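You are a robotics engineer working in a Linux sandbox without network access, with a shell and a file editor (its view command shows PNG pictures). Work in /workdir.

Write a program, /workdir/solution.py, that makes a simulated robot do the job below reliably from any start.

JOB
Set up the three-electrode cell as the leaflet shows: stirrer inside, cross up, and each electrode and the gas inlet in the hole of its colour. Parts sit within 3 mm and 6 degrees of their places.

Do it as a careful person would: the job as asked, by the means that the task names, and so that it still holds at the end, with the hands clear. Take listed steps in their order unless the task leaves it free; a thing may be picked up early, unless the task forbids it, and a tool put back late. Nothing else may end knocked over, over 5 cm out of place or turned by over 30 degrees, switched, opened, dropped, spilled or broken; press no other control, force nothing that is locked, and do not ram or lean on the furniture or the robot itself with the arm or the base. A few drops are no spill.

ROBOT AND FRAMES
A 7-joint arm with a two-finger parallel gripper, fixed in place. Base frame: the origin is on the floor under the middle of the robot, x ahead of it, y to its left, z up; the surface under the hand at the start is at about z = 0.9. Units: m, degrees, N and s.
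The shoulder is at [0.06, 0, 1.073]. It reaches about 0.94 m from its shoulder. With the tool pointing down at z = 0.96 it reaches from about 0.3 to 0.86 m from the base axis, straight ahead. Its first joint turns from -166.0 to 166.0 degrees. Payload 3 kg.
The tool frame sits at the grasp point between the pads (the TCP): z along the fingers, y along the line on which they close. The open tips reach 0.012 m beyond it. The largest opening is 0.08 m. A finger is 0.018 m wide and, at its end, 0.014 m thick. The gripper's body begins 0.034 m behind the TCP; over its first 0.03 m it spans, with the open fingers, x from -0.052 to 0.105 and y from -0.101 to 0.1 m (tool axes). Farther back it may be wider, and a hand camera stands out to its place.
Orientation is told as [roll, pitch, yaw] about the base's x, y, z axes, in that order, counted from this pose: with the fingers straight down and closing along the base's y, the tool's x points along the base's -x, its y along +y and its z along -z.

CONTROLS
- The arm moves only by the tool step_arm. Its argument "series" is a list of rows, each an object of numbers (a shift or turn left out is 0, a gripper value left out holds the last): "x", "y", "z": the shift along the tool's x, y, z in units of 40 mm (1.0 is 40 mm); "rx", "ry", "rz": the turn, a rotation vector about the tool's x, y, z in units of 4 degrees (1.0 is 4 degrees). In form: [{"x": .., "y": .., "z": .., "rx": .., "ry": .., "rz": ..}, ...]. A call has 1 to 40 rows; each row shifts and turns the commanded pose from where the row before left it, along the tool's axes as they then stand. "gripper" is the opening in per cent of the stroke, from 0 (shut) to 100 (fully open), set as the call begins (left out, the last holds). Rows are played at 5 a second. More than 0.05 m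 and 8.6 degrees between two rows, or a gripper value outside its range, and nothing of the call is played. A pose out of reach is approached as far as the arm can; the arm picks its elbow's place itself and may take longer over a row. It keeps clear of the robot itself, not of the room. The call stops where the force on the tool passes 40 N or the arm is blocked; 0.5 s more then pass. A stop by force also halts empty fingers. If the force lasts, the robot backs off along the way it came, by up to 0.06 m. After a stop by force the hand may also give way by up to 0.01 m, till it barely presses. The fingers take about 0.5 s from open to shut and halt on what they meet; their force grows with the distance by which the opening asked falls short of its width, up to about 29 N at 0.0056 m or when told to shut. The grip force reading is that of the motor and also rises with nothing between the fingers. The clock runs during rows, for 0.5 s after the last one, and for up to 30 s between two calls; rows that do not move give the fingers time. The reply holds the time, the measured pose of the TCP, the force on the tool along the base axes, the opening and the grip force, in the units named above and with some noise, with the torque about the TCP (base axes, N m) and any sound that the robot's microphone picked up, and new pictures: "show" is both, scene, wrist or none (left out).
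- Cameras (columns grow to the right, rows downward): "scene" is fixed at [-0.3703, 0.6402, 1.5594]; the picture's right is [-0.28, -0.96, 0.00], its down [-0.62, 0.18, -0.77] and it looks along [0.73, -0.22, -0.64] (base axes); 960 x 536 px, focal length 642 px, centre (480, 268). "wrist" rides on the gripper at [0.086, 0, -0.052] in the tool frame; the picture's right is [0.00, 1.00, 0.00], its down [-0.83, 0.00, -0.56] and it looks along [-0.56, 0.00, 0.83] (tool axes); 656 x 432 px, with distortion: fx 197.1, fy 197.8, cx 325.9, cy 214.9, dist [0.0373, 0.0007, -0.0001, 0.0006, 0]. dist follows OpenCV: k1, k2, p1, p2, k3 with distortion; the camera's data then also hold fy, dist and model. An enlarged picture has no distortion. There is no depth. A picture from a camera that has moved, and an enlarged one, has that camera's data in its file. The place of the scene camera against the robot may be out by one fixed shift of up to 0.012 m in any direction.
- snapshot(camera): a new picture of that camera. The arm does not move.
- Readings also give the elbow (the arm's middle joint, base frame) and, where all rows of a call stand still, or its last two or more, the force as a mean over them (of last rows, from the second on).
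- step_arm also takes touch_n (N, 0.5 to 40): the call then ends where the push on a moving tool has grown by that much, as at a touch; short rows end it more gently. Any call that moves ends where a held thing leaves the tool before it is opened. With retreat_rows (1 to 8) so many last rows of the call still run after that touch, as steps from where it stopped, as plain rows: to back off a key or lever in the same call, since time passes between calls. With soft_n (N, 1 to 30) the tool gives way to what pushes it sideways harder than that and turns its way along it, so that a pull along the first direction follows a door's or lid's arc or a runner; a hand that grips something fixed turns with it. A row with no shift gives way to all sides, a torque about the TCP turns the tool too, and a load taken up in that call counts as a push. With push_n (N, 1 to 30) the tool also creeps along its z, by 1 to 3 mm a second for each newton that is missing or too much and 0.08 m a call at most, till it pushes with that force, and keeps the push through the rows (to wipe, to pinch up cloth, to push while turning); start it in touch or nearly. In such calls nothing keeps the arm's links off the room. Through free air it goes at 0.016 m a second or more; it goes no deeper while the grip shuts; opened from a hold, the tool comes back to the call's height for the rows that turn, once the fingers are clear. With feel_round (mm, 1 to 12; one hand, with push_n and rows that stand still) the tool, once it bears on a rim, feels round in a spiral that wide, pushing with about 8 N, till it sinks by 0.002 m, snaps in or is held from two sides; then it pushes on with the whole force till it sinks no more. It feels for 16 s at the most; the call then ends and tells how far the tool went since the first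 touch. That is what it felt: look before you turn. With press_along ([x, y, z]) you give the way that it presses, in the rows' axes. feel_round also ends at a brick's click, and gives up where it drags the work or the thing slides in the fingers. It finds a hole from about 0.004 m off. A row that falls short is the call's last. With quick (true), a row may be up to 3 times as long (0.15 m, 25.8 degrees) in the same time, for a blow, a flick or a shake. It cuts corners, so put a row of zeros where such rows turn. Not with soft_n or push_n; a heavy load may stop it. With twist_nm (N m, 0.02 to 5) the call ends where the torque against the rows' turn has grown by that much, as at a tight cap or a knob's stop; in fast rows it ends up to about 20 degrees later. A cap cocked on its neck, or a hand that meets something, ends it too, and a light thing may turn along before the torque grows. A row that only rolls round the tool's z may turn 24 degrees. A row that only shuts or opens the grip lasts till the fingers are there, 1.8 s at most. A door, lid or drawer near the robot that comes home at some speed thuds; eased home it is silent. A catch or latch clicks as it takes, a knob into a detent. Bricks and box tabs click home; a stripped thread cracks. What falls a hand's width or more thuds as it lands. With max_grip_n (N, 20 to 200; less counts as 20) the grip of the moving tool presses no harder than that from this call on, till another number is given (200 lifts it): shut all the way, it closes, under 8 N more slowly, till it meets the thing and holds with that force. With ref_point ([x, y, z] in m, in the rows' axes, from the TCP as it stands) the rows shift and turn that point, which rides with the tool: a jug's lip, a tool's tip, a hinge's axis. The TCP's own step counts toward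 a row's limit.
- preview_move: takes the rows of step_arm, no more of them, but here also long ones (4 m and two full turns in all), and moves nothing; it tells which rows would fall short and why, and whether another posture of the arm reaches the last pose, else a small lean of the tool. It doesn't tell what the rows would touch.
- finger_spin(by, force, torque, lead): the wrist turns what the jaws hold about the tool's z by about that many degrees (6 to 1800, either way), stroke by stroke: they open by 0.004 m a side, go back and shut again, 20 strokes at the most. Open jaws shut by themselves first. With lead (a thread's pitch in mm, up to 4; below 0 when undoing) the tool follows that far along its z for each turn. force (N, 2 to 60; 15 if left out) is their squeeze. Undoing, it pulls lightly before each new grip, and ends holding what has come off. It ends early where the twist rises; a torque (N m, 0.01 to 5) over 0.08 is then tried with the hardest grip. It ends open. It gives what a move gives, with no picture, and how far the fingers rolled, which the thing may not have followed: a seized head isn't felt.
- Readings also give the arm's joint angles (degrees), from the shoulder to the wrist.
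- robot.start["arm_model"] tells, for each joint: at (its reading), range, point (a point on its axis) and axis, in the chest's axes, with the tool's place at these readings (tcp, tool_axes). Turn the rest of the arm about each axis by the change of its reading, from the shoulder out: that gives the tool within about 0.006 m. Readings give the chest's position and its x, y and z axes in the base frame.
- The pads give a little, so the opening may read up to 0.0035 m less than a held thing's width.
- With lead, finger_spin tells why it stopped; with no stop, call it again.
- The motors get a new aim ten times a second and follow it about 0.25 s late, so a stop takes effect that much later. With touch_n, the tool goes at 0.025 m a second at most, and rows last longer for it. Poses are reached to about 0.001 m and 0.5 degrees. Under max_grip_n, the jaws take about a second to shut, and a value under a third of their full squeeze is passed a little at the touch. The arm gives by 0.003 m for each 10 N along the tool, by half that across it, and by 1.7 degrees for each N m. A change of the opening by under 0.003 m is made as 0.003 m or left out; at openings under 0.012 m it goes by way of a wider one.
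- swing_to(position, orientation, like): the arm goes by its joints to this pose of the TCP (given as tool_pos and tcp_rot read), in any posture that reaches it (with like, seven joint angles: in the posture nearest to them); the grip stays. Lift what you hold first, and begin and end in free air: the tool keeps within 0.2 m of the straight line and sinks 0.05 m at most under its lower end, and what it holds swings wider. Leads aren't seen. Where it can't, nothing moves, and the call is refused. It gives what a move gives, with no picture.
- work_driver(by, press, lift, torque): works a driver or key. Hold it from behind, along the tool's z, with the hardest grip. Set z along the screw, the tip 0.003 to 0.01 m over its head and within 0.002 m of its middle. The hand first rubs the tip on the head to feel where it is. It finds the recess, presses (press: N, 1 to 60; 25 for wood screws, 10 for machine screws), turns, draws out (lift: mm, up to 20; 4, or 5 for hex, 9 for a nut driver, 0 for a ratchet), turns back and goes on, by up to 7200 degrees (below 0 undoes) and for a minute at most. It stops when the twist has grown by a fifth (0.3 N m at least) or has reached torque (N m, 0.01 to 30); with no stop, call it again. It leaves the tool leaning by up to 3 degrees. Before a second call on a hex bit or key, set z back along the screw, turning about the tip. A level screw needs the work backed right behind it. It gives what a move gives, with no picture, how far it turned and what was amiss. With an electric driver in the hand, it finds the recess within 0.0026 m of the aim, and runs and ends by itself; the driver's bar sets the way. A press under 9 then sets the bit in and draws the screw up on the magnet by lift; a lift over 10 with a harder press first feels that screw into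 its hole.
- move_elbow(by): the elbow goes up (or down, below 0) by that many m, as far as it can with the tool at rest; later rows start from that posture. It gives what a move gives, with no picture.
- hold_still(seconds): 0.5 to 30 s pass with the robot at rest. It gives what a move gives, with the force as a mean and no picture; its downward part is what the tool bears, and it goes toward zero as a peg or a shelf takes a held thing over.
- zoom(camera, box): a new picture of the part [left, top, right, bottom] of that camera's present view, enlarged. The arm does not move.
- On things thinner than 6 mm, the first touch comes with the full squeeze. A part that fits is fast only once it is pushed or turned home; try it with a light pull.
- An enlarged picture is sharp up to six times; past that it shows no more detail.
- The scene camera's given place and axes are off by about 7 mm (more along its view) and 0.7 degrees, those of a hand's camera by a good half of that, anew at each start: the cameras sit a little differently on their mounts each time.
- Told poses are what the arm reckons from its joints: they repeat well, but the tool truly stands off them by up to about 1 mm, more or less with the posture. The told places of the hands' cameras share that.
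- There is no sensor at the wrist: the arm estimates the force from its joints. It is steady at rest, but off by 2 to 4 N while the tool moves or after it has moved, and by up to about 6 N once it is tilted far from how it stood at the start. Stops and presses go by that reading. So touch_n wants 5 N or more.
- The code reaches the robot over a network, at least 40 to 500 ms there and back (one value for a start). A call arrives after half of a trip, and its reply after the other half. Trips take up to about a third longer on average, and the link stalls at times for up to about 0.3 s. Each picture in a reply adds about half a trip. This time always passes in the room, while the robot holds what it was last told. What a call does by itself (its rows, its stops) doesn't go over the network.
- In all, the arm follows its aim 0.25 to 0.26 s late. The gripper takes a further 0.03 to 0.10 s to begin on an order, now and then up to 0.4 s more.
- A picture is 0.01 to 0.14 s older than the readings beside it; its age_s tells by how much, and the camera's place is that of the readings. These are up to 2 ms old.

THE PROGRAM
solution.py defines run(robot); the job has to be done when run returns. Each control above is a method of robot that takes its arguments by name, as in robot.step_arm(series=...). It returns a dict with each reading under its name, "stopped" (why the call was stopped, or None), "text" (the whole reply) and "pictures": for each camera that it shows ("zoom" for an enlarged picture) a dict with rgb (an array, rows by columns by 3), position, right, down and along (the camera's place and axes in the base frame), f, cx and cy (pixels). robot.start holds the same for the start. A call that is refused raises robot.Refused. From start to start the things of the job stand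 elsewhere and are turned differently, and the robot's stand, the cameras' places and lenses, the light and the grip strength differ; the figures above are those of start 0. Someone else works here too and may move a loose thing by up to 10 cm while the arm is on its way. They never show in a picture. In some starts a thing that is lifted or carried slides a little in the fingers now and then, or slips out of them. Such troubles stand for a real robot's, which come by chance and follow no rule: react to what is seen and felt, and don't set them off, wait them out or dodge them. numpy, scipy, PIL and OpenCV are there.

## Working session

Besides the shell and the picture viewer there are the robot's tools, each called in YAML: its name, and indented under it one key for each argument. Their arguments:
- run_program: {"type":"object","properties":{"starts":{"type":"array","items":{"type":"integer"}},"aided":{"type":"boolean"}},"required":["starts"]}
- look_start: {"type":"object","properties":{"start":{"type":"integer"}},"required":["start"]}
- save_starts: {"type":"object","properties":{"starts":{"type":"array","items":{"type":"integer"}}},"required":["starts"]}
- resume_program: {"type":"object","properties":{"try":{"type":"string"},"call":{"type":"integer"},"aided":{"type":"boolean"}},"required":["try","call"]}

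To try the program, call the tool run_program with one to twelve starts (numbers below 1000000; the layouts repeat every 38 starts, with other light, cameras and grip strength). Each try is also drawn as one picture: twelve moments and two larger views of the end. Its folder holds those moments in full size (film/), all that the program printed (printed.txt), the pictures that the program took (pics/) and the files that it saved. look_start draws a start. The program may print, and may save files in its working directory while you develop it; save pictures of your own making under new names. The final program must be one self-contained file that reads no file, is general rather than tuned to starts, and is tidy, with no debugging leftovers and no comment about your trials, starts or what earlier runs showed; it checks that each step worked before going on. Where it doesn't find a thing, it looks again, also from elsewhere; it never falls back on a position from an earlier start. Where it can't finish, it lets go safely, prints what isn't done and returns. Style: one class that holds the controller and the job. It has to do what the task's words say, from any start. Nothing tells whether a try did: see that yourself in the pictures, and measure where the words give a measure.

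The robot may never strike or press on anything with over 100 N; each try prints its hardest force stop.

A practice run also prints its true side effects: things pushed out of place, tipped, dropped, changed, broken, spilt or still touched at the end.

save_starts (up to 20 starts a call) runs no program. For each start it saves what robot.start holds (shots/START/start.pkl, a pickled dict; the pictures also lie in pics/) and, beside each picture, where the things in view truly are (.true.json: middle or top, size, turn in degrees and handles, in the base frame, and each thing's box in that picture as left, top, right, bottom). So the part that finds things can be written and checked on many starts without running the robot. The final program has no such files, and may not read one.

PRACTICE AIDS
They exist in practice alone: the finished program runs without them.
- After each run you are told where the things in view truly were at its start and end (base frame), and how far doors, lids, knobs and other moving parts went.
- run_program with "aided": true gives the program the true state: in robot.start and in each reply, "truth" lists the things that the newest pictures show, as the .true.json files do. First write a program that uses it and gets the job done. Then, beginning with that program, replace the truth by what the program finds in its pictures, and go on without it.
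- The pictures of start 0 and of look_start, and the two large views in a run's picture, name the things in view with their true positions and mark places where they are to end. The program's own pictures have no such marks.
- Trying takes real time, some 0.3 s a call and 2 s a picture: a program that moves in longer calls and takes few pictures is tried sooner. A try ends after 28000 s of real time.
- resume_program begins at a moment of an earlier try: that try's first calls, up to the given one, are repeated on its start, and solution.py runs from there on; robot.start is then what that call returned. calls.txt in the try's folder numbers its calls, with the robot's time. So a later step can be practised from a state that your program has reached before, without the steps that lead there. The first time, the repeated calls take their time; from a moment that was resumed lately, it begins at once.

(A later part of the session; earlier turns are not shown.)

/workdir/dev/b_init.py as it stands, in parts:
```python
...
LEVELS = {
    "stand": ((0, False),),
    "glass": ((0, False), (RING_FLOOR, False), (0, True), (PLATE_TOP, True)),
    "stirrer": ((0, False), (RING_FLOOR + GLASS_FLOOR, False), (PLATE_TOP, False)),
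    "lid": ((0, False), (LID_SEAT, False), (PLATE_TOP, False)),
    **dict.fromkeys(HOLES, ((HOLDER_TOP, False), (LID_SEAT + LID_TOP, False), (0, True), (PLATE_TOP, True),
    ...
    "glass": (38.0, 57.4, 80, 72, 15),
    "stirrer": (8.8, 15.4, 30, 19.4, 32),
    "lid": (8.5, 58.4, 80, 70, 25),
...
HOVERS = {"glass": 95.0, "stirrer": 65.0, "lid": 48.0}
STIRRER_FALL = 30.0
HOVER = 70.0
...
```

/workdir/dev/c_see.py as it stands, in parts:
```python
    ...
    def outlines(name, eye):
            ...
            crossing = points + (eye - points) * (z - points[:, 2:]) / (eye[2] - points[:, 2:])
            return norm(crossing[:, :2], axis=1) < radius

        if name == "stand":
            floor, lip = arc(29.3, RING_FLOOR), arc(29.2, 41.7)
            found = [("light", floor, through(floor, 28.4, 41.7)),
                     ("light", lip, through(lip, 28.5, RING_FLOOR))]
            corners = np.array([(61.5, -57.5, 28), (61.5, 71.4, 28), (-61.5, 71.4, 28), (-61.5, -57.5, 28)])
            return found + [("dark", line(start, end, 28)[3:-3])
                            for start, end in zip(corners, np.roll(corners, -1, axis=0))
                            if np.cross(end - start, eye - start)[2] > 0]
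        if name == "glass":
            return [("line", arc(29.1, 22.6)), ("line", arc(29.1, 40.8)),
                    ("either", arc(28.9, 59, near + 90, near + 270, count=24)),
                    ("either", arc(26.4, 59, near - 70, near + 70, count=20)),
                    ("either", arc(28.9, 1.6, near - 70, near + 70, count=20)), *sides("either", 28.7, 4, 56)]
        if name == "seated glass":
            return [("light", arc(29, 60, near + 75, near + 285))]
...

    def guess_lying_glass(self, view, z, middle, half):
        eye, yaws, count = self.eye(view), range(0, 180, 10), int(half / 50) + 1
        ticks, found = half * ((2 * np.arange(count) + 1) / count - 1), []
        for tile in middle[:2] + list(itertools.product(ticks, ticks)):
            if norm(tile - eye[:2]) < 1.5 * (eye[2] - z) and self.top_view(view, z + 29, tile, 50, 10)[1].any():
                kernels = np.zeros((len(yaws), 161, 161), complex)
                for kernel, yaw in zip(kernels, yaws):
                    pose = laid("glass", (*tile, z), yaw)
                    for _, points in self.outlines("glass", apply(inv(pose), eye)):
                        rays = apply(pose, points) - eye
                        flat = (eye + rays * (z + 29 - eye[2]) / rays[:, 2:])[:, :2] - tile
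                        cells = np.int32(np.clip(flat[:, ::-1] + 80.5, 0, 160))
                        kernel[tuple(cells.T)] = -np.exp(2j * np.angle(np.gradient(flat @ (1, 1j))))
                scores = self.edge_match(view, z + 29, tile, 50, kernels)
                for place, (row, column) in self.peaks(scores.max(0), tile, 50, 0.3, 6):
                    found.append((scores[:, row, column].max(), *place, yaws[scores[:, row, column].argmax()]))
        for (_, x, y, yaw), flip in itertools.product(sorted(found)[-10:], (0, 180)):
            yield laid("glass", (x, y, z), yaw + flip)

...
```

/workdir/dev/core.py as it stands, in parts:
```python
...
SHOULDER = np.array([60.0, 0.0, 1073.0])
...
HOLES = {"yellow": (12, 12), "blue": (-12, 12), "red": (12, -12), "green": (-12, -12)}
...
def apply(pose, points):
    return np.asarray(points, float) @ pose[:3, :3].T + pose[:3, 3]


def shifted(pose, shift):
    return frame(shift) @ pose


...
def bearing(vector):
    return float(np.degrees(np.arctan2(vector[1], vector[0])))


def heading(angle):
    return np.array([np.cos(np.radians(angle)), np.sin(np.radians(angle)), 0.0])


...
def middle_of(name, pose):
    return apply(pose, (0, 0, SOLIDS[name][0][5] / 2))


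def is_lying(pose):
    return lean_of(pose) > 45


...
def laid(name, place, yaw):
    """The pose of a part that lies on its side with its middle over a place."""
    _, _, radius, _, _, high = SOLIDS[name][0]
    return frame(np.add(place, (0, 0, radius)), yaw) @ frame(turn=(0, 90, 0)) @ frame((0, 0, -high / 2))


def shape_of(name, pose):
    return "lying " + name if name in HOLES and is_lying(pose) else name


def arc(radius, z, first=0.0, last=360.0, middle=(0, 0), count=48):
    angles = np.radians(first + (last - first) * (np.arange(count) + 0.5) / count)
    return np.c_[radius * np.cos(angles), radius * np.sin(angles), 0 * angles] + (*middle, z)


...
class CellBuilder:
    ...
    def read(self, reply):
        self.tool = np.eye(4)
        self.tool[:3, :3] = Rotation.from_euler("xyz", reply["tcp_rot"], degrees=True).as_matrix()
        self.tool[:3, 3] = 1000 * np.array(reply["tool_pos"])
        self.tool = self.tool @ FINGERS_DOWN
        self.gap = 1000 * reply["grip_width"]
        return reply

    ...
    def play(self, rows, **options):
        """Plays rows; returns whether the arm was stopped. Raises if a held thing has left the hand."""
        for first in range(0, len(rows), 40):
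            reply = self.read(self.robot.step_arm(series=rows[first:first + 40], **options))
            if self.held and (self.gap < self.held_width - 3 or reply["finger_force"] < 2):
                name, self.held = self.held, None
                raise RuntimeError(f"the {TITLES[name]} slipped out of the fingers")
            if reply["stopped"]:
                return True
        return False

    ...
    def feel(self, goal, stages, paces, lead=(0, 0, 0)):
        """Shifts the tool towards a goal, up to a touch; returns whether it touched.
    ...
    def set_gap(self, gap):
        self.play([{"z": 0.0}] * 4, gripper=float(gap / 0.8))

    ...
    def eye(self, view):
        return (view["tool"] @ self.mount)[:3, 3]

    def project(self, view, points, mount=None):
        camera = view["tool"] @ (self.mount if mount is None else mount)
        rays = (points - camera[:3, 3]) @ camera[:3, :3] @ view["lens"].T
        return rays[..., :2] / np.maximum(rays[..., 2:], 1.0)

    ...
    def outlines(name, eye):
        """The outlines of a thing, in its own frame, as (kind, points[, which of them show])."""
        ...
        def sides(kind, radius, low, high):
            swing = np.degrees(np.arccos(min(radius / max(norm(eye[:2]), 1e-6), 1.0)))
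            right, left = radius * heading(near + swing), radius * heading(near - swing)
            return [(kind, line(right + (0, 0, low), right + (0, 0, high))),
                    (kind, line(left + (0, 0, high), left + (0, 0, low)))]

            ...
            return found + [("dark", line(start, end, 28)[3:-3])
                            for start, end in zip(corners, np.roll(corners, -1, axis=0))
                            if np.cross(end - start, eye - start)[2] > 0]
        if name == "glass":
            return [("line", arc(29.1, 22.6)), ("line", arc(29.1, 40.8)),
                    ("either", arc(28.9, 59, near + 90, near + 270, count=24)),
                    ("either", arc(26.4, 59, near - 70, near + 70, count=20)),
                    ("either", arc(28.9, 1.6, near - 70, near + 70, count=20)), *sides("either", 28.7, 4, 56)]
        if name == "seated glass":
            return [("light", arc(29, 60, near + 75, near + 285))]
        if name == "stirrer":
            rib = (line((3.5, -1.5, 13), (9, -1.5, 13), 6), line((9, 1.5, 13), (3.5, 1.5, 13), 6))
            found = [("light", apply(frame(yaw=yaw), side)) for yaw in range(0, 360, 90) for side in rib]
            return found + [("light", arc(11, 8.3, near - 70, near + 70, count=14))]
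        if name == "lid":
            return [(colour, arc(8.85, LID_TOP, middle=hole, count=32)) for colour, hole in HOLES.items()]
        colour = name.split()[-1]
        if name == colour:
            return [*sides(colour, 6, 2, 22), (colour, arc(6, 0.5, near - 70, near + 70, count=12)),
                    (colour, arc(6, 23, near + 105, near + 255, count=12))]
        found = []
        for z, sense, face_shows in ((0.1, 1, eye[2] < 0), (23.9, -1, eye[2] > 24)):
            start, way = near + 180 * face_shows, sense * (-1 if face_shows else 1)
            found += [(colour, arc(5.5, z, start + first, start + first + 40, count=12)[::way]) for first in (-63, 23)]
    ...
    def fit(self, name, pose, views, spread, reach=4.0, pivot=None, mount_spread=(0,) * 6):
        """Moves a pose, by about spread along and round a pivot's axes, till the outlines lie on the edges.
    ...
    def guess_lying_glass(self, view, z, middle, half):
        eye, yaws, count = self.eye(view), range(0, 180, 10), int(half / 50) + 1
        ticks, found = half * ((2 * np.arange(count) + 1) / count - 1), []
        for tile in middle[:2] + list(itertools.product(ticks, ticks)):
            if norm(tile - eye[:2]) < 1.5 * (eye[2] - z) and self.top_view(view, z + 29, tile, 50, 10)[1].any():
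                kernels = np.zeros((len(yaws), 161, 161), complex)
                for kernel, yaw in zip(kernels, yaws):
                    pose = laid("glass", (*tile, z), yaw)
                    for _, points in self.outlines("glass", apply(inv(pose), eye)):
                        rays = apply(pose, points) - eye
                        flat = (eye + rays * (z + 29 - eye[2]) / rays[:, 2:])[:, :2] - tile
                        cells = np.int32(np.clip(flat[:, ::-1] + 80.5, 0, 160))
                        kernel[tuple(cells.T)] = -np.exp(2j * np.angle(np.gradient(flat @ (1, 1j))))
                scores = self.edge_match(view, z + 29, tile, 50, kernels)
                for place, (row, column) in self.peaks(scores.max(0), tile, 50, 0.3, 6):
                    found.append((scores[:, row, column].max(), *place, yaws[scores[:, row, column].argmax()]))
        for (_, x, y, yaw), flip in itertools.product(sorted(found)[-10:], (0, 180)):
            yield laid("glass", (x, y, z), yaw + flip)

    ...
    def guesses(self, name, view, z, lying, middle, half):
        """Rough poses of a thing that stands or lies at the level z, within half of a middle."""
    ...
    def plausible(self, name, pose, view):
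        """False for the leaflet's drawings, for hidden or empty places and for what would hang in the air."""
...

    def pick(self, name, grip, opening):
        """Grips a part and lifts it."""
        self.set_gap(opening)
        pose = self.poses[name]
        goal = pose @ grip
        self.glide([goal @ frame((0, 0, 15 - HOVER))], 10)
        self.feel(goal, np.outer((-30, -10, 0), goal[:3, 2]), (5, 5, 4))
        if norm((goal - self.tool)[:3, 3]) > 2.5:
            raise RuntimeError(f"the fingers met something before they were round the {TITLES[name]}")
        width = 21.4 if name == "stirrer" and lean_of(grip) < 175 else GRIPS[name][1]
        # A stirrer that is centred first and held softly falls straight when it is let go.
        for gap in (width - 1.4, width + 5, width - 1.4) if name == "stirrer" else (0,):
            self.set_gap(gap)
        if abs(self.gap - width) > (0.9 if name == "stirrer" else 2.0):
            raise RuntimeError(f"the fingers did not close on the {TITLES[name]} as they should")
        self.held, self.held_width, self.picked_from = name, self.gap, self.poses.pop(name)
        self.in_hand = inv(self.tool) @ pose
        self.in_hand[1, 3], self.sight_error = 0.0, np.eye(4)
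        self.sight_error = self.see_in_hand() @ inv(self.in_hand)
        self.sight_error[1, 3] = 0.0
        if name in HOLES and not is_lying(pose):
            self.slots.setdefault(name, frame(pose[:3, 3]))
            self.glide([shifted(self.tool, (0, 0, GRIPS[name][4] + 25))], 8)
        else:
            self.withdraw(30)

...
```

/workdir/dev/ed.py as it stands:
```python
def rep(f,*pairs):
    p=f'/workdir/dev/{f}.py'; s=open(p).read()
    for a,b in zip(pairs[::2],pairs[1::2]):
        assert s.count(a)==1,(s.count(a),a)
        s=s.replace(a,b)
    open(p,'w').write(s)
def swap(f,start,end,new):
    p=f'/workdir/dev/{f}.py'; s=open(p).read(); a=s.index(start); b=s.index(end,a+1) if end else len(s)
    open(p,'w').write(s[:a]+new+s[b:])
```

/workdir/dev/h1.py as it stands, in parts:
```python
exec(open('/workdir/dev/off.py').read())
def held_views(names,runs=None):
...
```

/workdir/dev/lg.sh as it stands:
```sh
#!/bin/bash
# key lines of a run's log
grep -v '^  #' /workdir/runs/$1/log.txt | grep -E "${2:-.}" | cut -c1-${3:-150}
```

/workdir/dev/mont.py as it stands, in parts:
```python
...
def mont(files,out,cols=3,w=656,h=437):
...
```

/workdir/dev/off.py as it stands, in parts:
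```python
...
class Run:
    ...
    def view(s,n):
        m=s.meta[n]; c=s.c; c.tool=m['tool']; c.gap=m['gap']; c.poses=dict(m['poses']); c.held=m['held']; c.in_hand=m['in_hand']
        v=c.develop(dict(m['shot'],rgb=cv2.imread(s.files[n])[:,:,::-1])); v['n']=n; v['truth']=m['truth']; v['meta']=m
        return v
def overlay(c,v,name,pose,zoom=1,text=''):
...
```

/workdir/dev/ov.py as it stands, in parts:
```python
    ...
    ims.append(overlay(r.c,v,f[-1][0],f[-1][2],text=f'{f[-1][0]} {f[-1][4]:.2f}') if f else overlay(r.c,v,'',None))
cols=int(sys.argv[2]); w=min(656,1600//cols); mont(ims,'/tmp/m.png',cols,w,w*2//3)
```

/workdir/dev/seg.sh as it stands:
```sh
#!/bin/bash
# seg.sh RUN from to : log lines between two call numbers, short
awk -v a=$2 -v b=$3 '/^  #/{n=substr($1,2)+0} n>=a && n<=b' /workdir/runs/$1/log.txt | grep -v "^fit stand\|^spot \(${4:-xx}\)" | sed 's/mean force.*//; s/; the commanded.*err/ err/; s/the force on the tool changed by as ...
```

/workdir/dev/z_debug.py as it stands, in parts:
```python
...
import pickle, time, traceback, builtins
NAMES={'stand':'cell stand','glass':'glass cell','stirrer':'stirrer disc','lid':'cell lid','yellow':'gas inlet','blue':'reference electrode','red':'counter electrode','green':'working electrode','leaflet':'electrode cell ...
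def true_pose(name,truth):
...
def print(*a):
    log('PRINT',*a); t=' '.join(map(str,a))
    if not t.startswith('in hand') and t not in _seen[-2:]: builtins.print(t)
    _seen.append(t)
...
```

```bash
cd /workdir; dev/seg.sh 032_start39 160 167 | cut -c1-230; echo; dev/lg.sh 032_start42 | grep -n -A3 "^grip lid" | head -3;  dev/seg.sh 032_start42 102 135 | cut -c1-250 | grep -v "^spot"
```

```text
 #161 t343 4 {gripper: 100.0} [257.4 588.3 991.7] [0.4, 0.2, 109.3] F [-2.1, -1.1, -0.6] w 0.0801 0.0 
 #162 t344 3 [257.5 588.9 976.1] [0.0, 0.4, 109.3] F [-2.1, -1.1, 0.3] w 0.0801 0.0 err [ 0.3 0.3 -0.5]
 #163 t346 6 {touch_n: 7.0} [257.1 588.9 952.1] [0.0, 0.4, 109.3] F [-1.1, -1.2, 1.2] w 0.0801 0.1 err [ 0.5 -0. 0.5]
 #164 t348 6 {touch_n: 7.0} [257.1 588.6 931.3] [0.0, 0.3, 109.3] F [-1.7, -0.8, 1.5] w 0.0801 0.0 err [ 0.3 -0.1 -0.3]
 #165 t350 4 {touch_n: 7.0} [257.8 588.3 927.9] [0.1, 0.3, 109.3] F [-0.8, -0.9, 3.2] w 0.0801 0.0 stopped in row 3: TOUCH err [-0.2 0.5 6.3]
PRINT Trouble: the fingers met something before they were round the lid.
 #166 t352 4 {gripper: 100.0} [257.8 588.3 927.9] [0.1, 0.3, 109.3] F [-0.8, -0.3, 1.7] w 0.0798 0.0 
 #167 t354 7 [257.4 588.4 997.6] [0.0, 0.3, 109.3] F [-1.8, -0.7, -0.7] w 0.0801 0.0 err [-0.1 -0.5 -0.3]
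===== lid

50:grip lid r 814 roll 9 slant 10 80 True room 32.5
51-spot lid [92] 2 ERR 0.3 -0.5 0.3 a-0.2 lean 0.2/0
52-fit lid [90, 92] share 1.00 moved [ 0.  -0.   0.1] ERR 0.2 -0.1 0.0 a-0.2 lean 0.2/0
 #104 t167 2 [ 256.8 533. 1046.2] [-0.4, -9.9, 74.2] F [1.3, 0.8, 1.3] w 0.0583 40.6 err [ 0.9 -0.2 0. ]
 #105 t168 4 {touch_n: 7.0} [ 257.3 531.6 1038.2] [-0.4, -9.8, 74.2] F [0.0, -0.3, 2.1] w 0.0583 41.1 err [-0.4 0.6 0.3]
 #106 t169 3 {touch_n: 7.0} [ 256.8 532.9 1032.1] [-0.4, -9.9, 74.2] F [1.0, 1.1, 3.4] w 0.0583 41.1 err [ 0.7 -0.2 -0. ]
 #107 t171 7 {touch_n: 7.0} [ 256.8 531.6 1025.2] [-0.3, -10.0, 74.2] F [0.4, -1.6, 5.0] w 0.0583 40.2 err [-0.3 0.2 1.3]
 #108 t173 9 {touch_n: 7.0} [ 257.1 531.8 1010.7] [-0.4, -9.8, 74.2] F [1.8, -0.4, 3.4] w 0.0583 41.3 stopped in row 7: TOUCH err [1.2 0.4 8.1]
PRINT feel lid
 #109 t190 3 {push_n: 9.0, feel_round: 2.5, press_along: [0.17020949916603256, 0.006879389038980541, 0.9853838847881057]} [ 257.4 530.3 1010.6] [-0.3, -10.4, 74.7] F [-0.
 #110 t192 4 {touch_n: 7.0} [ 257.5 530.1 1010.9] [-0.6, -10.5, 74.7] F [-0.2, 1.9, 6.4] w 0.0583 40.8 stopped in row 3: TOUCH err [1.4 0.2 8.3]
PRINT feel lid
 #111 t208 3 {push_n: 9.0, feel_round: 2.5, press_along: [0.18223552549214744, 0.010296433123248919, 0.9832009950735097]} [ 259.1 529.8 1011.2] [-0.2, -10.3, 75.0] F [-5.
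 #112 t210 4 {touch_n: 7.0} [ 260. 528.6 1011.6] [-0.1, -10.1, 74.5] F [0.1, 2.0, 4.4] w 0.0583 40.8 stopped in row 2: TOUCH err [0.7 1.2 9.1]
 #113 t212 7 [ 261.2 528. 1051.2] [-0.5, -10.0, 74.0] F [0.2, 0.1, -0.9] w 0.0583 40.5 err [-0.4 1.3 -0.8]
PRINT not in lid
 #114 t212 2 [ 256.8 532.5 1053.3] [-0.5, -10.0, 74.0] F [0.8, -1.1, -0.8] w 0.0583 41.4 err [ 0.4 -0.1 0.2]
see lid 116 [-2.8 0. -0.5] [ -0.3 -26.4 0.2] prior ERR 0.3 -2.3 17.3 a3.1 lean 0.1/26
PRINT in hand lid [-3.6 -0.2 21. ] change [-7.1 0.1 -0.8]
 #117 t214 5 [ 257.3 535.1 1052. ] [-0.4, 16.3, 74.0] F [1.0, -0.2, 0.0] w 0.0583 40.7 err [-0.1 -0.4 -0.2]
see lid 119 [-0.1 0. 0.1] [-0. -0.1 -0. ] prior ERR -0.7 -0.6 0.9 a0.1 lean 0.3/0
 #120 t216 2 [ 257.3 534.2 1044.4] [-1.0, 16.3, 73.9] F [0.2, 0.3, 1.3] w 0.0583 41.3 err [-0.3 -0. -0.9]
 #121 t217 3 {touch_n: 7.0} [ 257.6 534.8 1037.6] [-1.0, 16.3, 73.9] F [-0.1, 0.3, 1.6] w 0.0583 40.6 err [0. 0.2 0.5]
 #122 t218 3 {touch_n: 7.0} [ 257.1 534.9 1031.2] [-1.0, 16.3, 73.9] F [0.9, -0.6, 0.7] w 0.0583 41.2 err [ 0.1 -0.3 0.1]
 #123 t220 7 {touch_n: 7.0} [ 257.6 534.4 1024.4] [-0.8, 16.1, 73.9] F [1.2, -0.8, 4.2] w 0.0583 41.2 err [-0.6 0.3 1.1]
 #124 t222 9 {touch_n: 7.0} [ 257.8 534.5 1010.2] [-1.0, 16.3, 73.8] F [4.1, -1.1, 2.0] w 0.0583 40.9 stopped in row 7: TOUCH err [-2.4 0.6 8.2]
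PRINT feel lid
 #125 t239 3 {push_n: 9.0, feel_round: 2.5, press_along: [-0.2806667089207878, 0.016750912056206546, 0.9596591089802978]} [ 258.3 533.6 1010.2] [-0.4, 16.3, 75.0] F [-0.6
 #126 t240 4 {touch_n: 7.0} [ 258. 533.3 1010.5] [-0.6, 16.4, 75.5] F [0.3, 1.2, 1.9] w 0.0583 40.9 stopped in row 3: TOUCH err [-2.8 -0.1 8.4]
PRINT feel lid
 #127 t257 3 {push_n: 9.0, feel_round: 2.5, press_along: [-0.2823414568428764, 0.01004572884108118, 0.9592613747461606]} [ 257.6 534.6 1010.1] [-0.7, 16.8, 75.6] F [2.0, 
 #128 t258 4 {touch_n: 7.0} [ 258.1 534.3 1009.9] [-0.7, 16.8, 75.7] F [1.0, -0.7, 2.8] w 0.0583 41.3 stopped in row 2: TOUCH err [-2.5 0.7 7.9]
 #129 t260 7 [ 257.1 534.5 1051.1] [-0.6, 16.8, 75.7] F [-0.3, -0.4, -0.6] w 0.0583 40.6 err [-0. -1. -0.]
PRINT not in lid
 #130 t261 2 [ 257. 534.3 1051.8] [-0.7, 16.3, 74.2] F [0.9, 0.3, -0.7] w 0.0583 40.4 err [-0.4 -0.4 -0.5]
see lid 132 [-2.1 -0. -1.4] [ -0.2 -25.1 0.3] prior ERR -0.5 -2.3 16.7 a2.4 lean 0.1/26
PRINT in hand lid [-9.4 -0.2 17.5] change [-5.8 -0. -3.4]
PRINT relay lid
 #133 t268 28 [ 31.4 720.3 949.6] [-1.1, 41.3, 174.5] F [0.2, -1.3, -0.3] w 0.0583 41.1 err [-0.9 0.9 -0.5]
see lid 134 [-0.2 0. -0. ] [-0. -0.8 -0. ] prior ERR 0.4 0.1 1.2 a-0.1 lean 0.2/1
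 #135 t269 3 [ 29.7 719.9 939.2] [-1.1, 41.3, 174.5] F [1.8, -1.6, 0.5] w 0.0583 40.8 err [0.6 0.3 0.3]
```

```bash
cd /workdir; python3 - <<'E'
exec(open('dev/ed.py').read())
rep('b_init','"stirrer": (8.8, 15.4','"stirrer": (9.3, 15.4','STIRRER_FALL = 30.0','STIRRER_FALL = 29.5')
rep('e_job','''    def pick(self, name, grip, opening):
''','''    def pinch(self, width, opening):
        """Centres the stirrer and holds it softly, so that it will fall straight.

        Its cross is so low that the fingers may close over it, or on the disc below it. The
        opening then tells which way to shift them.
        """
        for tries_left in range(4, -1, -1):
            for gap in (width - 1.4, width + 5, width - 1.4):
                self.set_gap(gap)
            if abs(self.gap - width) < 0.9 or not tries_left:
                return
            rise = np.sign(self.gap - width)
            self.set_gap(opening)
            self.feel(self.tool, [(0, 0, rise)], [4])

    def pick(self, name, grip, opening):
''','''        # A stirrer that is centred first and held softly falls straight when it is let go.
        for gap in (width - 1.4, width + 5, width - 1.4) if name == "stirrer" else (0,):
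            self.set_gap(gap)
''','''        if name == "stirrer":
            self.pinch(width, opening)
            pose = shifted(pose, (0, 0, (self.tool - goal)[2, 3]))
        else:
            self.set_gap(0)
''')
E
grep -H "slipped" runs/*/printed.txt | sed 's/runs\///; s/\/printed.txt:Trouble://; s/slipped out of the fingers//' | awk '{printf "%s:%s%s  ", $1,$3,$4} END {print ""}'; ls runs | tr '\n' ' '
```

```text
012_start4/printed.txt:the:  013_start5/printed.txt:the:  015_start12/printed.txt:the:  015_start15/printed.txt:the:  015_start6/printed.txt:the:  018_start14/printed.txt:the:electrode  028_start14:gasinlet  028_start4:lid.  029_start12:glass.  030_start1:lid.  030_start12:workingelectrode  031_start40:lid.  031_start43:stirrer.  031_start49:glass.  031_start49:glass.  032_start49:glass.  
002_start0 003_start0 004_start0 005_start0 006_start0 007_start0 008_start0 009_start0 009_start1 010_start1 010_start12 010_start13 010_start15 010_start2 010_start3 010_start4 010_start5 010_start6 010_start7 010_start8 010_start9 011_start0 012_start0 012_start1 012_start3 012_start4 012_start5 012_start7 013_start0 013_start2 013_start3 013_start5 013_start6 013_start7 013_start8 013_start9 014_start3 015_start10 015_start12 015_start13 015_start15 015_start2 015_start3 015_start6 015_start9 016_start12 017_start12 018_start10 018_start11 018_start14 018_start3 019_start10 019_start11 019_start14 019_start16 019_start17 019_start3 020_start0 020_start16 021_start0 021_start16 022_start0 022_start16 023_start0 023_start16 024_start0 024_start11 024_start16 024_start17 025_start0 025_start11 025_start16 026_start0 026_start11 026_start16 026_start7 027_start0 027_start16 027_start17 027_start3 028_start1 028_start12 028_start14 028_start18 028_start19 028_start4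 029_start1 029_start12 029_start19 030_start1 030_start12 030_start19 031_start38 031_start40 031_start41 031_start43 031_start44 031_start45 031_start46 031_start47 031_start48 031_start49 031_start51 031_start53 032_start39 032_start42 032_start49 032_start50 032_start52 032_start54 032_start55 032_start56 032_start57 032_start79 032_start81 032_start82 
```

```bash
cd /workdir; cat dev/x4.py; for r in 027_start0 027_start16 027_start17 027_start3; do echo == $r; cat runs/$r/printed.txt | cut -c1-140 | head -14; dev/lg.sh $r "glass" | head -24 | tail -17; done
```

```text
DROPS=["glass"]
# deliberate drops
rng=np.random.default_rng(int(time.time()*1000)%100000); todo=set(DROPS); _t=Debug.travel
def travel(s,goal):
    if s.held in todo:
        name=s.held; todo.discard(name)
        if name=='glass':
            spot=s.picked_from[:3,3]
            for _ in range(2000):
                tool=frame(spot+(0,0,50),rng.uniform(0,360))@frame(turn=(0,rng.choice([-64,64]),0))@FINGERS_DOWN
                if s.in_reach(tool) and s.room(tool,80)>1 and abs(s.roll(tool)-130)<70: break
            _t(s,tool)
        else:
            path=[]; corners=s.route(goal)
            for a,b in zip([s.tool,*corners],corners): path+=s.between(a,b,30)
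            s.play(s.rows(path[:rng.integers(1,len(path))]))
        s.read(s.robot.step_arm(series=[{'z':0.}]*4,gripper=min(100.,(s.gap+14)/0.8))); s.held=None; s.read(s.robot.hold_still(seconds=3.))
        s.close_view(name,s.tool@s.in_hand,200); s.robot.pending=name
        raise RuntimeError('test drop '+name)
    return _t(s,goal)
Debug.travel=travel
_s=Debug.survey
def survey(s,needed):
    try: return _s(s,needed)
    finally:
        if getattr(s.robot,'pending',None)==needed:
            T=s.robot.truth[NAMES[needed]]; s.robot.pending=None; P=s.poses.get(needed)
            print('fell',needed,T['centre'],T['tilt'],'seen',None if P is None else (apply(P,(0,0,-7 if needed in HOLES else SOLIDS[needed][0][5]/2)).round(),round(lean_of(P))))
Debug.survey=survey; Spy.pending=None
def _run(s):
    s.persist(s.get_bearings, lambda: s.calibrated, 5); s.persist(lambda: s.install("glass"), lambda: s.done, 5); print(s.done)
Debug.run=_run
== 027_start0
Trouble: test drop glass.
fell glass [0.109, 0.605, 0.929] 90 seen (array([106., 606., 930.]), 90)
['glass']
cpu 66 t 166 calls 73
spot glass [25] 4 ERR -0.6 -1.1 0.7 lean 0.0/0
grip glass r 606 roll 15 slant 0 (80, True) room 24.0
spot glass [27] 3 ERR -0.4 -0.7 0.7 lean 0.0/0
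fit glass [25, 27] share 0.82 moved [ 0.  -0.1 -0. ] ERR -0.4 -0.6 0.3 lean 0.1/0
see glass 34 [ 0.3  0.4 -0.2] [-0.   0.4 -0. ] prior ERR -0.2 -0.6 0.3 lean 0.1/0
PRINT Trouble: test drop glass.
===== glass
spot glass [43, 44, 45, 46] 231 ERR -31.4 9.4 40.7 lean 90.0/90
PRINT fell glass [0.109, 0.605, 0.929] 90 seen (array([106., 606., 930.]), 90)
spot glass [49] 21 ERR -30.8 8.6 40.7 lean 90.0/90
grip glass r 603 roll 80 slant 70 (80, False) room 7.5
spot glass [51] 21 ERR 29.9 -8.6 40.7 lean 90.0/90
fit glass [49, 51] share 0.60 moved [ 2.7 -0.8  1.7] ERR 30.0 -8.7 40.7 lean 90.0/90
see glass 58 [ 1.2  0.1 -0.2] [-0. -0.  0.] prior ERR 30.1 -8.5 41.7 lean 90.0/90
see glass 63 [ 0.8 -0.5  0.5] [0.4 1.7 1.2] prior ERR -1.7 -0.5 -1.1 lean 0.2/0
fit seated glass [72] share 1.00 moved [ 0.3 -0.4  0. ] ERR -0.2 -0.2 0.7 lean 0.0/0
PRINT ['glass']
== 027_start16
Trouble: test drop glass.
fell glass [0.33, 0.542, 0.929] 90 seen (array([311., 552., 929.]), 90)
['glass']
cpu 64 t 165 calls 71
spot glass [25] 4 ERR -0.3 -0.4 0.3 lean 0.0/0
grip glass r 617 roll 7 slant 0 (80, True) room 24.0
spot glass [27] 3 ERR 0.1 -0.7 0.3 lean 0.0/0
fit glass [25, 27] share 0.78 moved [-0.1 -0.2  0.4] ERR 0.2 -0.3 -0.4 lean 0.1/0
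see glass 34 [ 0.4 -0.4 -0.3] [0.1 0.  0. ] prior ERR -0.7 0.7 -0.4 lean 0.1/0
PRINT Trouble: test drop glass.
===== glass
spot glass [43, 44, 45, 46] 250 ERR -45.3 24.8 34.3 lean 90.0/90
PRINT fell glass [0.33, 0.542, 0.929] 90 seen (array([311., 552., 929.]), 90)
spot glass [49] 7 ERR 26.5 -15.0 34.3 lean 90.0/90
grip glass r 607 roll 85 slant 45 (80, True) room 10.1
spot glass [51] 5 ERR 26.1 -14.4 34.3 lean 90.0/90
fit glass [49, 51] share 0.64 moved [-0. -0. -0.] ERR 26.3 -14.5 33.5 lean 89.8/90
see glass 58 [ 1.2  0.1 -0.9] [ 0.  -0.3  0. ] prior ERR 26.4 -14.3 32.5 lean 89.8/90
see glass 61 [-0.3 -0.   0.3] [-0.1  0.1  0.1] prior ERR -0.3 0.7 0.3 lean 0.4/0
fit seated glass [70] share 1.00 moved [-0.8 -0.7  0. ] ERR 0.0 -0.1 0.3 lean 0.0/0
PRINT ['glass']
== 027_start17
Trouble: test drop glass.
fell glass [0.292, 0.689, 0.929] 90 seen (array([443., 379., 930.]), 0)
Trouble: the glass is not where it was.
Trouble: the glass is not where it was.
Trouble: the glass is not where it was.
Trouble: the glass is not where it was.
[]
cpu 317 t 326 calls 90
PRINT Trouble: test drop glass.
===== glass
spot glass [43, 44, 45, 46] 237 ERR 150.6 -309.7 10.1 lean 0.0/90
PRINT fell glass [0.292, 0.689, 0.929] 90 seen (array([443., 379., 930.]), 0)
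spot glass [49] 2 ERR None
PRINT Trouble: the glass is not where it was.
===== glass
spot glass [53, 54, 55, 56] 233 ERR None
spot glass [58, 59, 60, 61] 225 ERR -296.2 -127.1 39.1 lean 90.0/90
spot glass [64] 3 ERR None
PRINT Trouble: the glass is not where it was.
===== glass
spot glass [68, 69, 70, 71] 235 ERR None
spot glass [73, 74, 75, 76] 228 ERR -71.6 -96.7 10.1 lean 0.0/90
spot glass [79] 3 ERR None
PRINT Trouble: the glass is not where it was.
===== glass
== 027_start3
MOVED cell stand t19-21 cur None [58. 50.  0.] -3.0 0
Trouble: the views of the stand do not agree.
Trouble: the views of the stand do not agree.
Trouble: the arm did not get where it was sent.
['glass']
cpu 16 t 184 calls 85
===== glass
spot glass [49, 50, 51, 52] 31 ERR -0.0 0.1 0.3 lean 0.0/0
spot glass [55] 3 ERR -1.0 -1.0 0.3 lean 0.0/0
grip glass r 763 roll 5 slant 0 (80, True) room 24.0
spot glass [57] 4 ERR -0.9 -1.1 0.3 lean 0.0/0
fit glass [55, 57] share 0.79 moved [-0.   0.1  0. ] ERR -0.9 -0.8 -0.0 lean 0.2/0
see glass 64 [ 0.2  0.  -0.2] [ 0.2  0.2 -0. ] prior ERR -1.0 -0.8 -0.0 lean 0.2/0
===== glass
see glass 75 [-0.2  0.   0. ] [-0.1  0.  -0. ] prior ERR -0.8 -0.2 0.4 lean 0.4/0
fit seated glass [84] share 1.00 moved [-0.4 -0.4  0. ] ERR -0.8 -1.2 0.3 lean 0.0/0
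PRINT ['glass']
```

```bash
cd /workdir; cat > /tmp/lg1.py <<'E'
exec(open('/workdir/dev/off.py').read())
ims=[]
for run,ns in (('027_start17',(43,44,45,46,58,59,60,61)),('027_start0',(43,44,45,46)),('027_start16',(43,44,45,46))):
    r=Run(run); c=r.c; k=0
    for n in ns:
        v=r.view(n); T=v['truth']['glass cell']; ctr=np.array(T['centre'])*1000
        u=c.project(v,ctr[None])[0]
        if 30<u[0]<620 and 30<u[1]<400 and k<(4 if run.endswith('17') else 2):
            im=np.clip(v['rgb']*190,0,255).astype(np.uint8)[:,:,::-1]; im=cv2.copyMakeBorder(im,100,100,100,100,0); x,y=u.astype(int)+100
            im=cv2.resize(im[y-100:y+100,x-100:x+100],(400,400),interpolation=cv2.INTER_CUBIC); cv2.putText(im,f'{run} {n}',(4,20),0,.6,(0,0,255),2); ims.append(im); k+=1
            print(run,n,T)
mont(ims,'/tmp/m.png',4,400,400)
E
python3 /tmp/lg1.py | cut -c1-330
```

```text
027_start17 46 {'name': 'glass cell', 'centre': [0.292, 0.689, 0.929], 'size': [0.058, 0.058, 0.06], 'yaw': 92.0, 'tilt': 90, 'foot_top_z': [0.89, 0.968]}
027_start17 59 {'name': 'glass cell', 'centre': [0.292, 0.689, 0.929], 'size': [0.058, 0.058, 0.06], 'yaw': 92.0, 'tilt': 90, 'foot_top_z': [0.89, 0.968]}
027_start0 45 {'name': 'glass cell', 'centre': [0.109, 0.605, 0.929], 'size': [0.058, 0.058, 0.06], 'yaw': 74.0, 'tilt': 90, 'foot_top_z': [0.889, 0.97]}
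027_start0 46 {'name': 'glass cell', 'centre': [0.109, 0.605, 0.929], 'size': [0.058, 0.058, 0.06], 'yaw': 74.0, 'tilt': 90, 'foot_top_z': [0.889, 0.97]}
027_start16 45 {'name': 'glass cell', 'centre': [0.33, 0.542, 0.929], 'size': [0.058, 0.058, 0.06], 'yaw': 61.0, 'tilt': 90, 'foot_top_z': [0.895, 0.962]}
027_start16 46 {'name': 'glass cell', 'centre': [0.33, 0.542, 0.929], 'size': [0.058, 0.058, 0.06], 'yaw': 61.0, 'tilt': 90, 'foot_top_z': [0.895, 0.962]}
```

View /tmp/m.png

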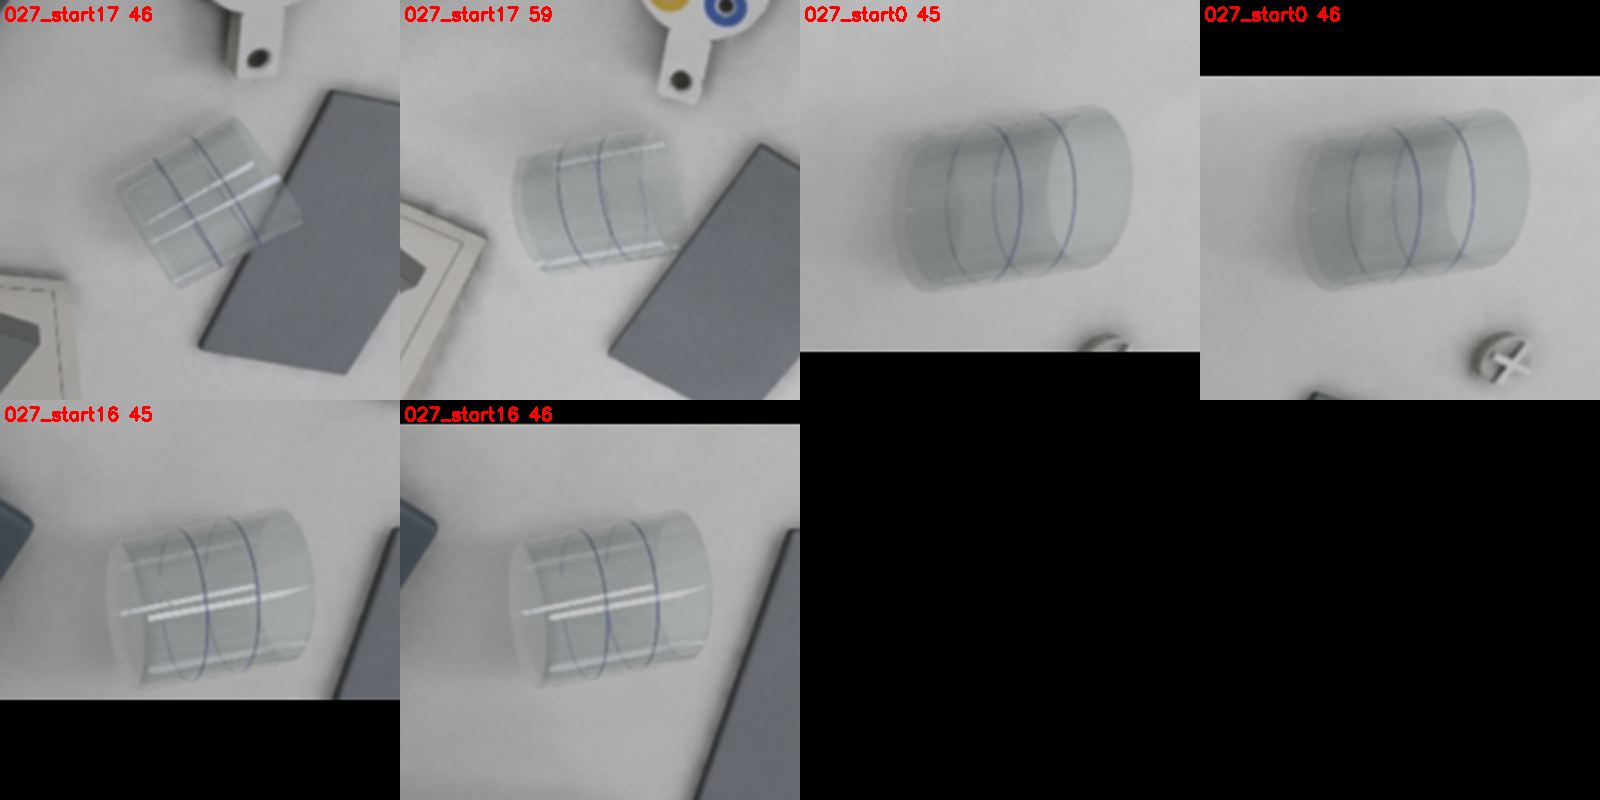

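```bash
cd /workdir; python3 - <<'E'
exec(open('dev/ed.py').read())
rep('c_see','''        if name == "seated glass":
''','''        if name == "lying glass":
            ends = [(0.3, near + 180 * (eye[2] < 0)), (59.7, near + 180 * (eye[2] > 60))]
            return [*(("line", arc(29.1, z, near - 70, near + 70, count=28)) for z in (22.6, 40.8)),
                    *(("light", arc(28.9, z, way - 70, way + 70, count=24)[::sense])
                      for (z, way), sense in zip(ends, (1 if eye[2] < 0 else -1, 1 if eye[2] < 60 else -1))),
                    *sides("dark", 28.9, 4, 56)]
        if name == "seated glass":
''','''self.outlines("glass", apply(inv(pose), eye))''','''self.outlines("lying glass", apply(inv(pose), eye))''')
rep('a_head','''if name in HOLES and is_lying(pose) else name''','''if name in ("glass", *HOLES) and is_lying(pose) else name''')
E
cat > /tmp/lg2.py <<'E'
exec(open('/workdir/dev/off.py').read())
ims=[]
for run,ns in (('027_start17',(46,59)),('027_start0',(45,49,51)),('027_start16',(45,49,51))):
    r=Run(run); c=r.c
    for n in ns:
        v=r.view(n); T=v['truth']['glass cell']; ctr=np.array(T['centre'])*1000; ctr[2]=c.bench
        res=[]
        for yaw in range(0,360,10):
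            p,s,_=c.fit('lying glass',laid('glass',ctr,yaw),[v],(6,6,0,0,0,10),3); res.append((s,yaw,p))
        s,yaw,p=max(res,key=lambda x:x[0]); fl=max(x[0] for x in res if x[2][:3,2]@p[:3,2]<0)
        print(run,n,f'{s:.2f} flip {fl:.2f}',round(bearing(p[:3,2])),(middle_of('glass',p)-ctr).round(1))
        im=overlay(c,v,'lying glass',p); u=c.project(v,ctr[None]+(0,0,29))[0]; h=100 if n<47 or n==59 else 215
        im=cv2.copyMakeBorder(im,h,h,h,h,0); x,y=u.astype(int)+h; ims.append(cv2.resize(im[y-h:y+h,x-h:x+h],(400,400),interpolation=cv2.INTER_CUBIC))
mont(ims,'/tmp/m.png',4,400,400)
E
python3 /tmp/lg2.py
```

```text
027_start17 46 0.71 flip 0.42 -178 [-0.1  2.9 29. ]
027_start17 59 0.66 flip 0.57 -176 [-0.2  0.6 29. ]
027_start0 45 0.85 flip 0.50 165 [ 0.5  0.1 29. ]
027_start0 49 0.65 flip 0.38 165 [ 0.9 -0.2 29. ]
027_start0 51 0.78 flip 0.73 164 [ 1.3 -0.5 29. ]
027_start16 45 0.62 flip 0.43 151 [ 0.  -0.1 29. ]
027_start16 49 0.71 flip 0.57 151 [ 0.4 -0.6 29. ]
027_start16 51 0.59 flip 0.30 151 [-0.1  0.3 29. ]
```

View /tmp/m.png

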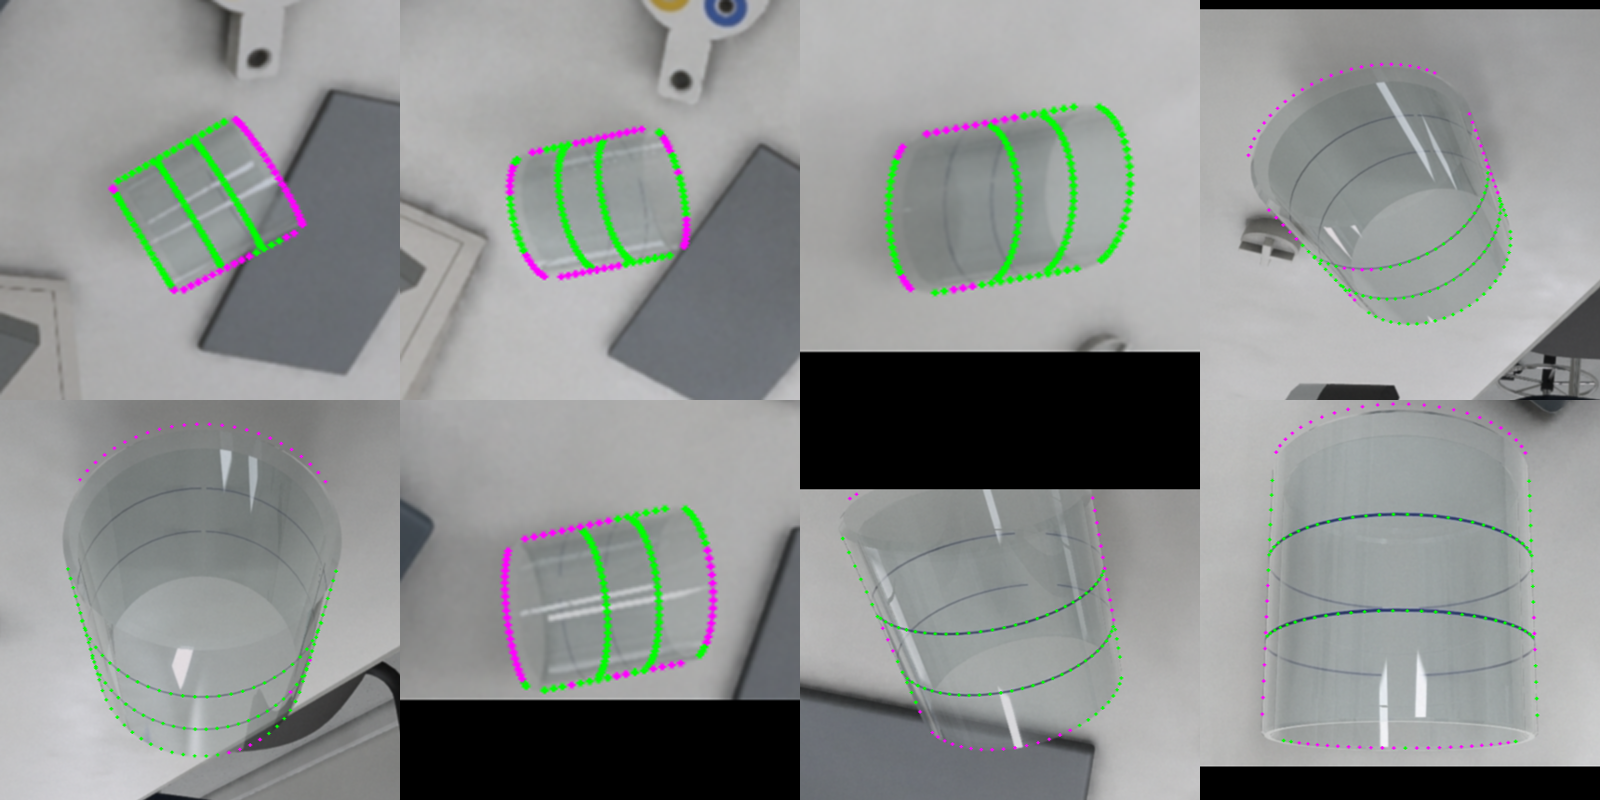

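```bash
cd /workdir; python3 - <<'E'
exec(open('dev/ed.py').read())
swap('c_see','''        if name == "lying glass":''','''        if name == "seated glass":''','''        if name == "lying glass":
            arcs = (("line", 29.1, 22.6, 0), ("line", 29.1, 40.8, 0),
                    ("either", 28.9, 1.4, 180 * (eye[2] < 0)), ("either", 28.9, 59.5, 180 * (eye[2] > 60)))
            return sides("either", 28.9, 4, 56) + [(kind, arc(radius, z, near + far - 70, near + far + 70, count=28))
                                                   for kind, radius, z, far in arcs]
''')
E
python3 /tmp/lg2.py; cat > /tmp/lg3.py <<'E'
exec(open('/workdir/dev/off.py').read())
for run,nss in (('027_start17',((43,44,45,46),(53,54,55,56),(58,59,60,61),(73,74,75,76))),('027_start0',((43,44,45,46),)),('027_start16',((43,44,45,46),))):
    r=Run(run); c=r.c; c.handled={'glass'}
    for ns in nss:
        views=[r.view(n) for n in ns]; ctr=np.array(views[-1]['truth']['glass cell']['centre'])*1000
        az=bearing(views[0]['tool'][:3,3]-SHOULDER); middle=SHOULDER+640*heading(az); out=[]; t=time.process_time()
        for h,lying in LEVELS['glass']:
            good,bad=0,0
            for v in views:
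                for g in c.guesses('glass',v,c.bench+h,lying,middle,440):
                    if c.plausible('glass',g,v):
                        p,s,_=c.fit(shape_of('glass',g),g,[v],(6,6,0,0,0,10*lying),3)
                        if norm(middle_of('glass',p)-ctr)<6 and lying: good=max(good,s)
                        elif s>bad: bad,far=s,norm(middle_of('glass',p)-ctr)
            out.append(f'{h:.0f}{"L"*lying}: good {good:.2f} bad {bad:.2f}'+(f'@{far:.0f}' if bad else ''))
        print(run,ns[0],' | '.join(out),round(time.process_time()-t))
E
python3 /tmp/lg3.py
```

```text
027_start17 46 0.60 flip 0.42 -178 [-0.   2.7 29. ]
027_start17 59 0.78 flip 0.44 -177 [-0.   0.1 29. ]
027_start0 45 0.78 flip 0.53 164 [ 0.7 -0.2 29. ]
027_start0 49 0.90 flip 0.38 164 [ 1.1 -0.5 29. ]
027_start0 51 0.78 flip 0.69 164 [ 0.8 -0.4 29. ]
027_start16 45 0.69 flip 0.43 151 [ 0.1 -0.2 29. ]
027_start16 49 0.83 flip 0.66 151 [ 0.5 -0.4 29. ]
027_start16 51 0.67 flip 0.50 150 [-0.2  0.2 29. ]
027_start17 43 0: good 0.00 bad 0.43@344 | 30: good 0.00 bad 0.42@215 | 0L: good 0.00 bad 0.35@124 | 28L: good 0.00 bad 0.39@223 68
027_start17 53 0: good 0.00 bad 0.43@345 | 30: good 0.00 bad 0.43@215 | 0L: good 0.00 bad 0.39@126 | 28L: good 0.00 bad 0.40@218 56
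027_start17 58 0: good 0.00 bad 0.41@122 | 30: good 0.00 bad 0.38@198 | 0L: good 0.61 bad 0.51@6 | 28L: good 0.00 bad 0.40@209 56
027_start17 73 0: good 0.00 bad 0.52@121 | 30: good 0.00 bad 0.34@197 | 0L: good 0.60 bad 0.59@7 | 28L: good 0.00 bad 0.38@218 58
027_start0 43 0: good 0.00 bad 0.30@189 | 30: good 0.00 bad 0.40@222 | 0L: good 0.78 bad 0.54@19 | 28L: good 0.00 bad 0.39@227 61
027_start16 43 0: good 0.00 bad 0.33@217 | 30: good 0.00 bad 0.42@159 | 0L: good 0.68 bad 0.53@6 | 28L: good 0.00 bad 0.37@168 56
```

```bash
cd /workdir; cat > /tmp/lg4.py <<'E'
exec(open('/workdir/dev/off.py').read())
src=open('/workdir/dev/c_see.py').read(); a=src.index('    def guess_lying_glass'); b=src.index('        for (_, x, y, yaw), flip')
import textwrap; exec(textwrap.dedent(src[a:b])+'    return found\n')
for run,ns in (('027_start17',(46,56,59,74)),('027_start0',(45,46)),('027_start16',(45,46))):
    r=Run(run); c=r.c; c.handled={'glass'}
    for n in ns:
        v=r.view(n); ctr=np.array(v['truth']['glass cell']['centre'])*1000
        az=bearing(v['tool'][:3,3]-SHOULDER); middle=SHOULDER+640*heading(az)
        f=sorted(guess_lying_glass(c,v,c.bench,middle,440))[::-1]
        print(run,n,len(f),[(k,round(float(x[0]),2),round(norm(np.array(x[1:3])-ctr[:2]),1),x[3]) for k,x in enumerate(f) if norm(np.array(x[1:3])-ctr[:2])<9], 'top',round(float(f[0][0]),2) if f else None, 'tenth', round(float(f[min(9,len(f)-1)][0]),2) if f else None)
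E
python3 /tmp/lg4.py | sed 's/np.float64//g'
```

```text
027_start17 46 122 [(25, 0.41, (3.4), 0), (36, 0.38, (5.5), 0)] top 0.61 tenth 0.48
027_start17 56 122 [(29, 0.39, (4.3), 0), (35, 0.38, (4.7), 0)] top 0.58 tenth 0.46
027_start17 59 222 [(6, 0.5, (4.3), 0), (9, 0.49, (8.7), 0), (50, 0.4, (4.3), 10), (120, 0.35, (8.5), 90), (157, 0.33, (7.9), 170)] top 0.62 tenth 0.49
027_start17 74 222 [(5, 0.52, (6.1), 0), (11, 0.48, (1.6), 0), (14, 0.46, (8.7), 0), (80, 0.37, (7.5), 0), (113, 0.35, (5.7), 170), (201, 0.31, (8.5), 20)] top 0.61 tenth 0.5
027_start0 45 86 [(0, 0.7, (2.9), 170), (1, 0.55, (5.2), 170), (4, 0.44, (7.1), 160), (8, 0.39, (4.4), 170), (20, 0.36, (8.6), 0)] top 0.7 tenth 0.38
027_start0 46 122 [(0, 0.7, (2.2), 160), (1, 0.6, (4.8), 170), (28, 0.4, (8.1), 160), (36, 0.38, (4.4), 160), (79, 0.33, (6.8), 0)] top 0.7 tenth 0.46
027_start16 45 52 [(0, 0.51, (3.2), 150), (2, 0.47, (7.2), 160), (9, 0.4, (8.1), 60), (29, 0.33, (7.8), 60), (36, 0.32, (4.0), 160)] top 0.51 tenth 0.4
027_start16 46 148 [(7, 0.5, (2.5), 150), (17, 0.44, (8.1), 160), (21, 0.42, (8.1), 60), (63, 0.34, (7.8), 60), (71, 0.33, (4.0), 160)] top 0.61 tenth 0.49
```

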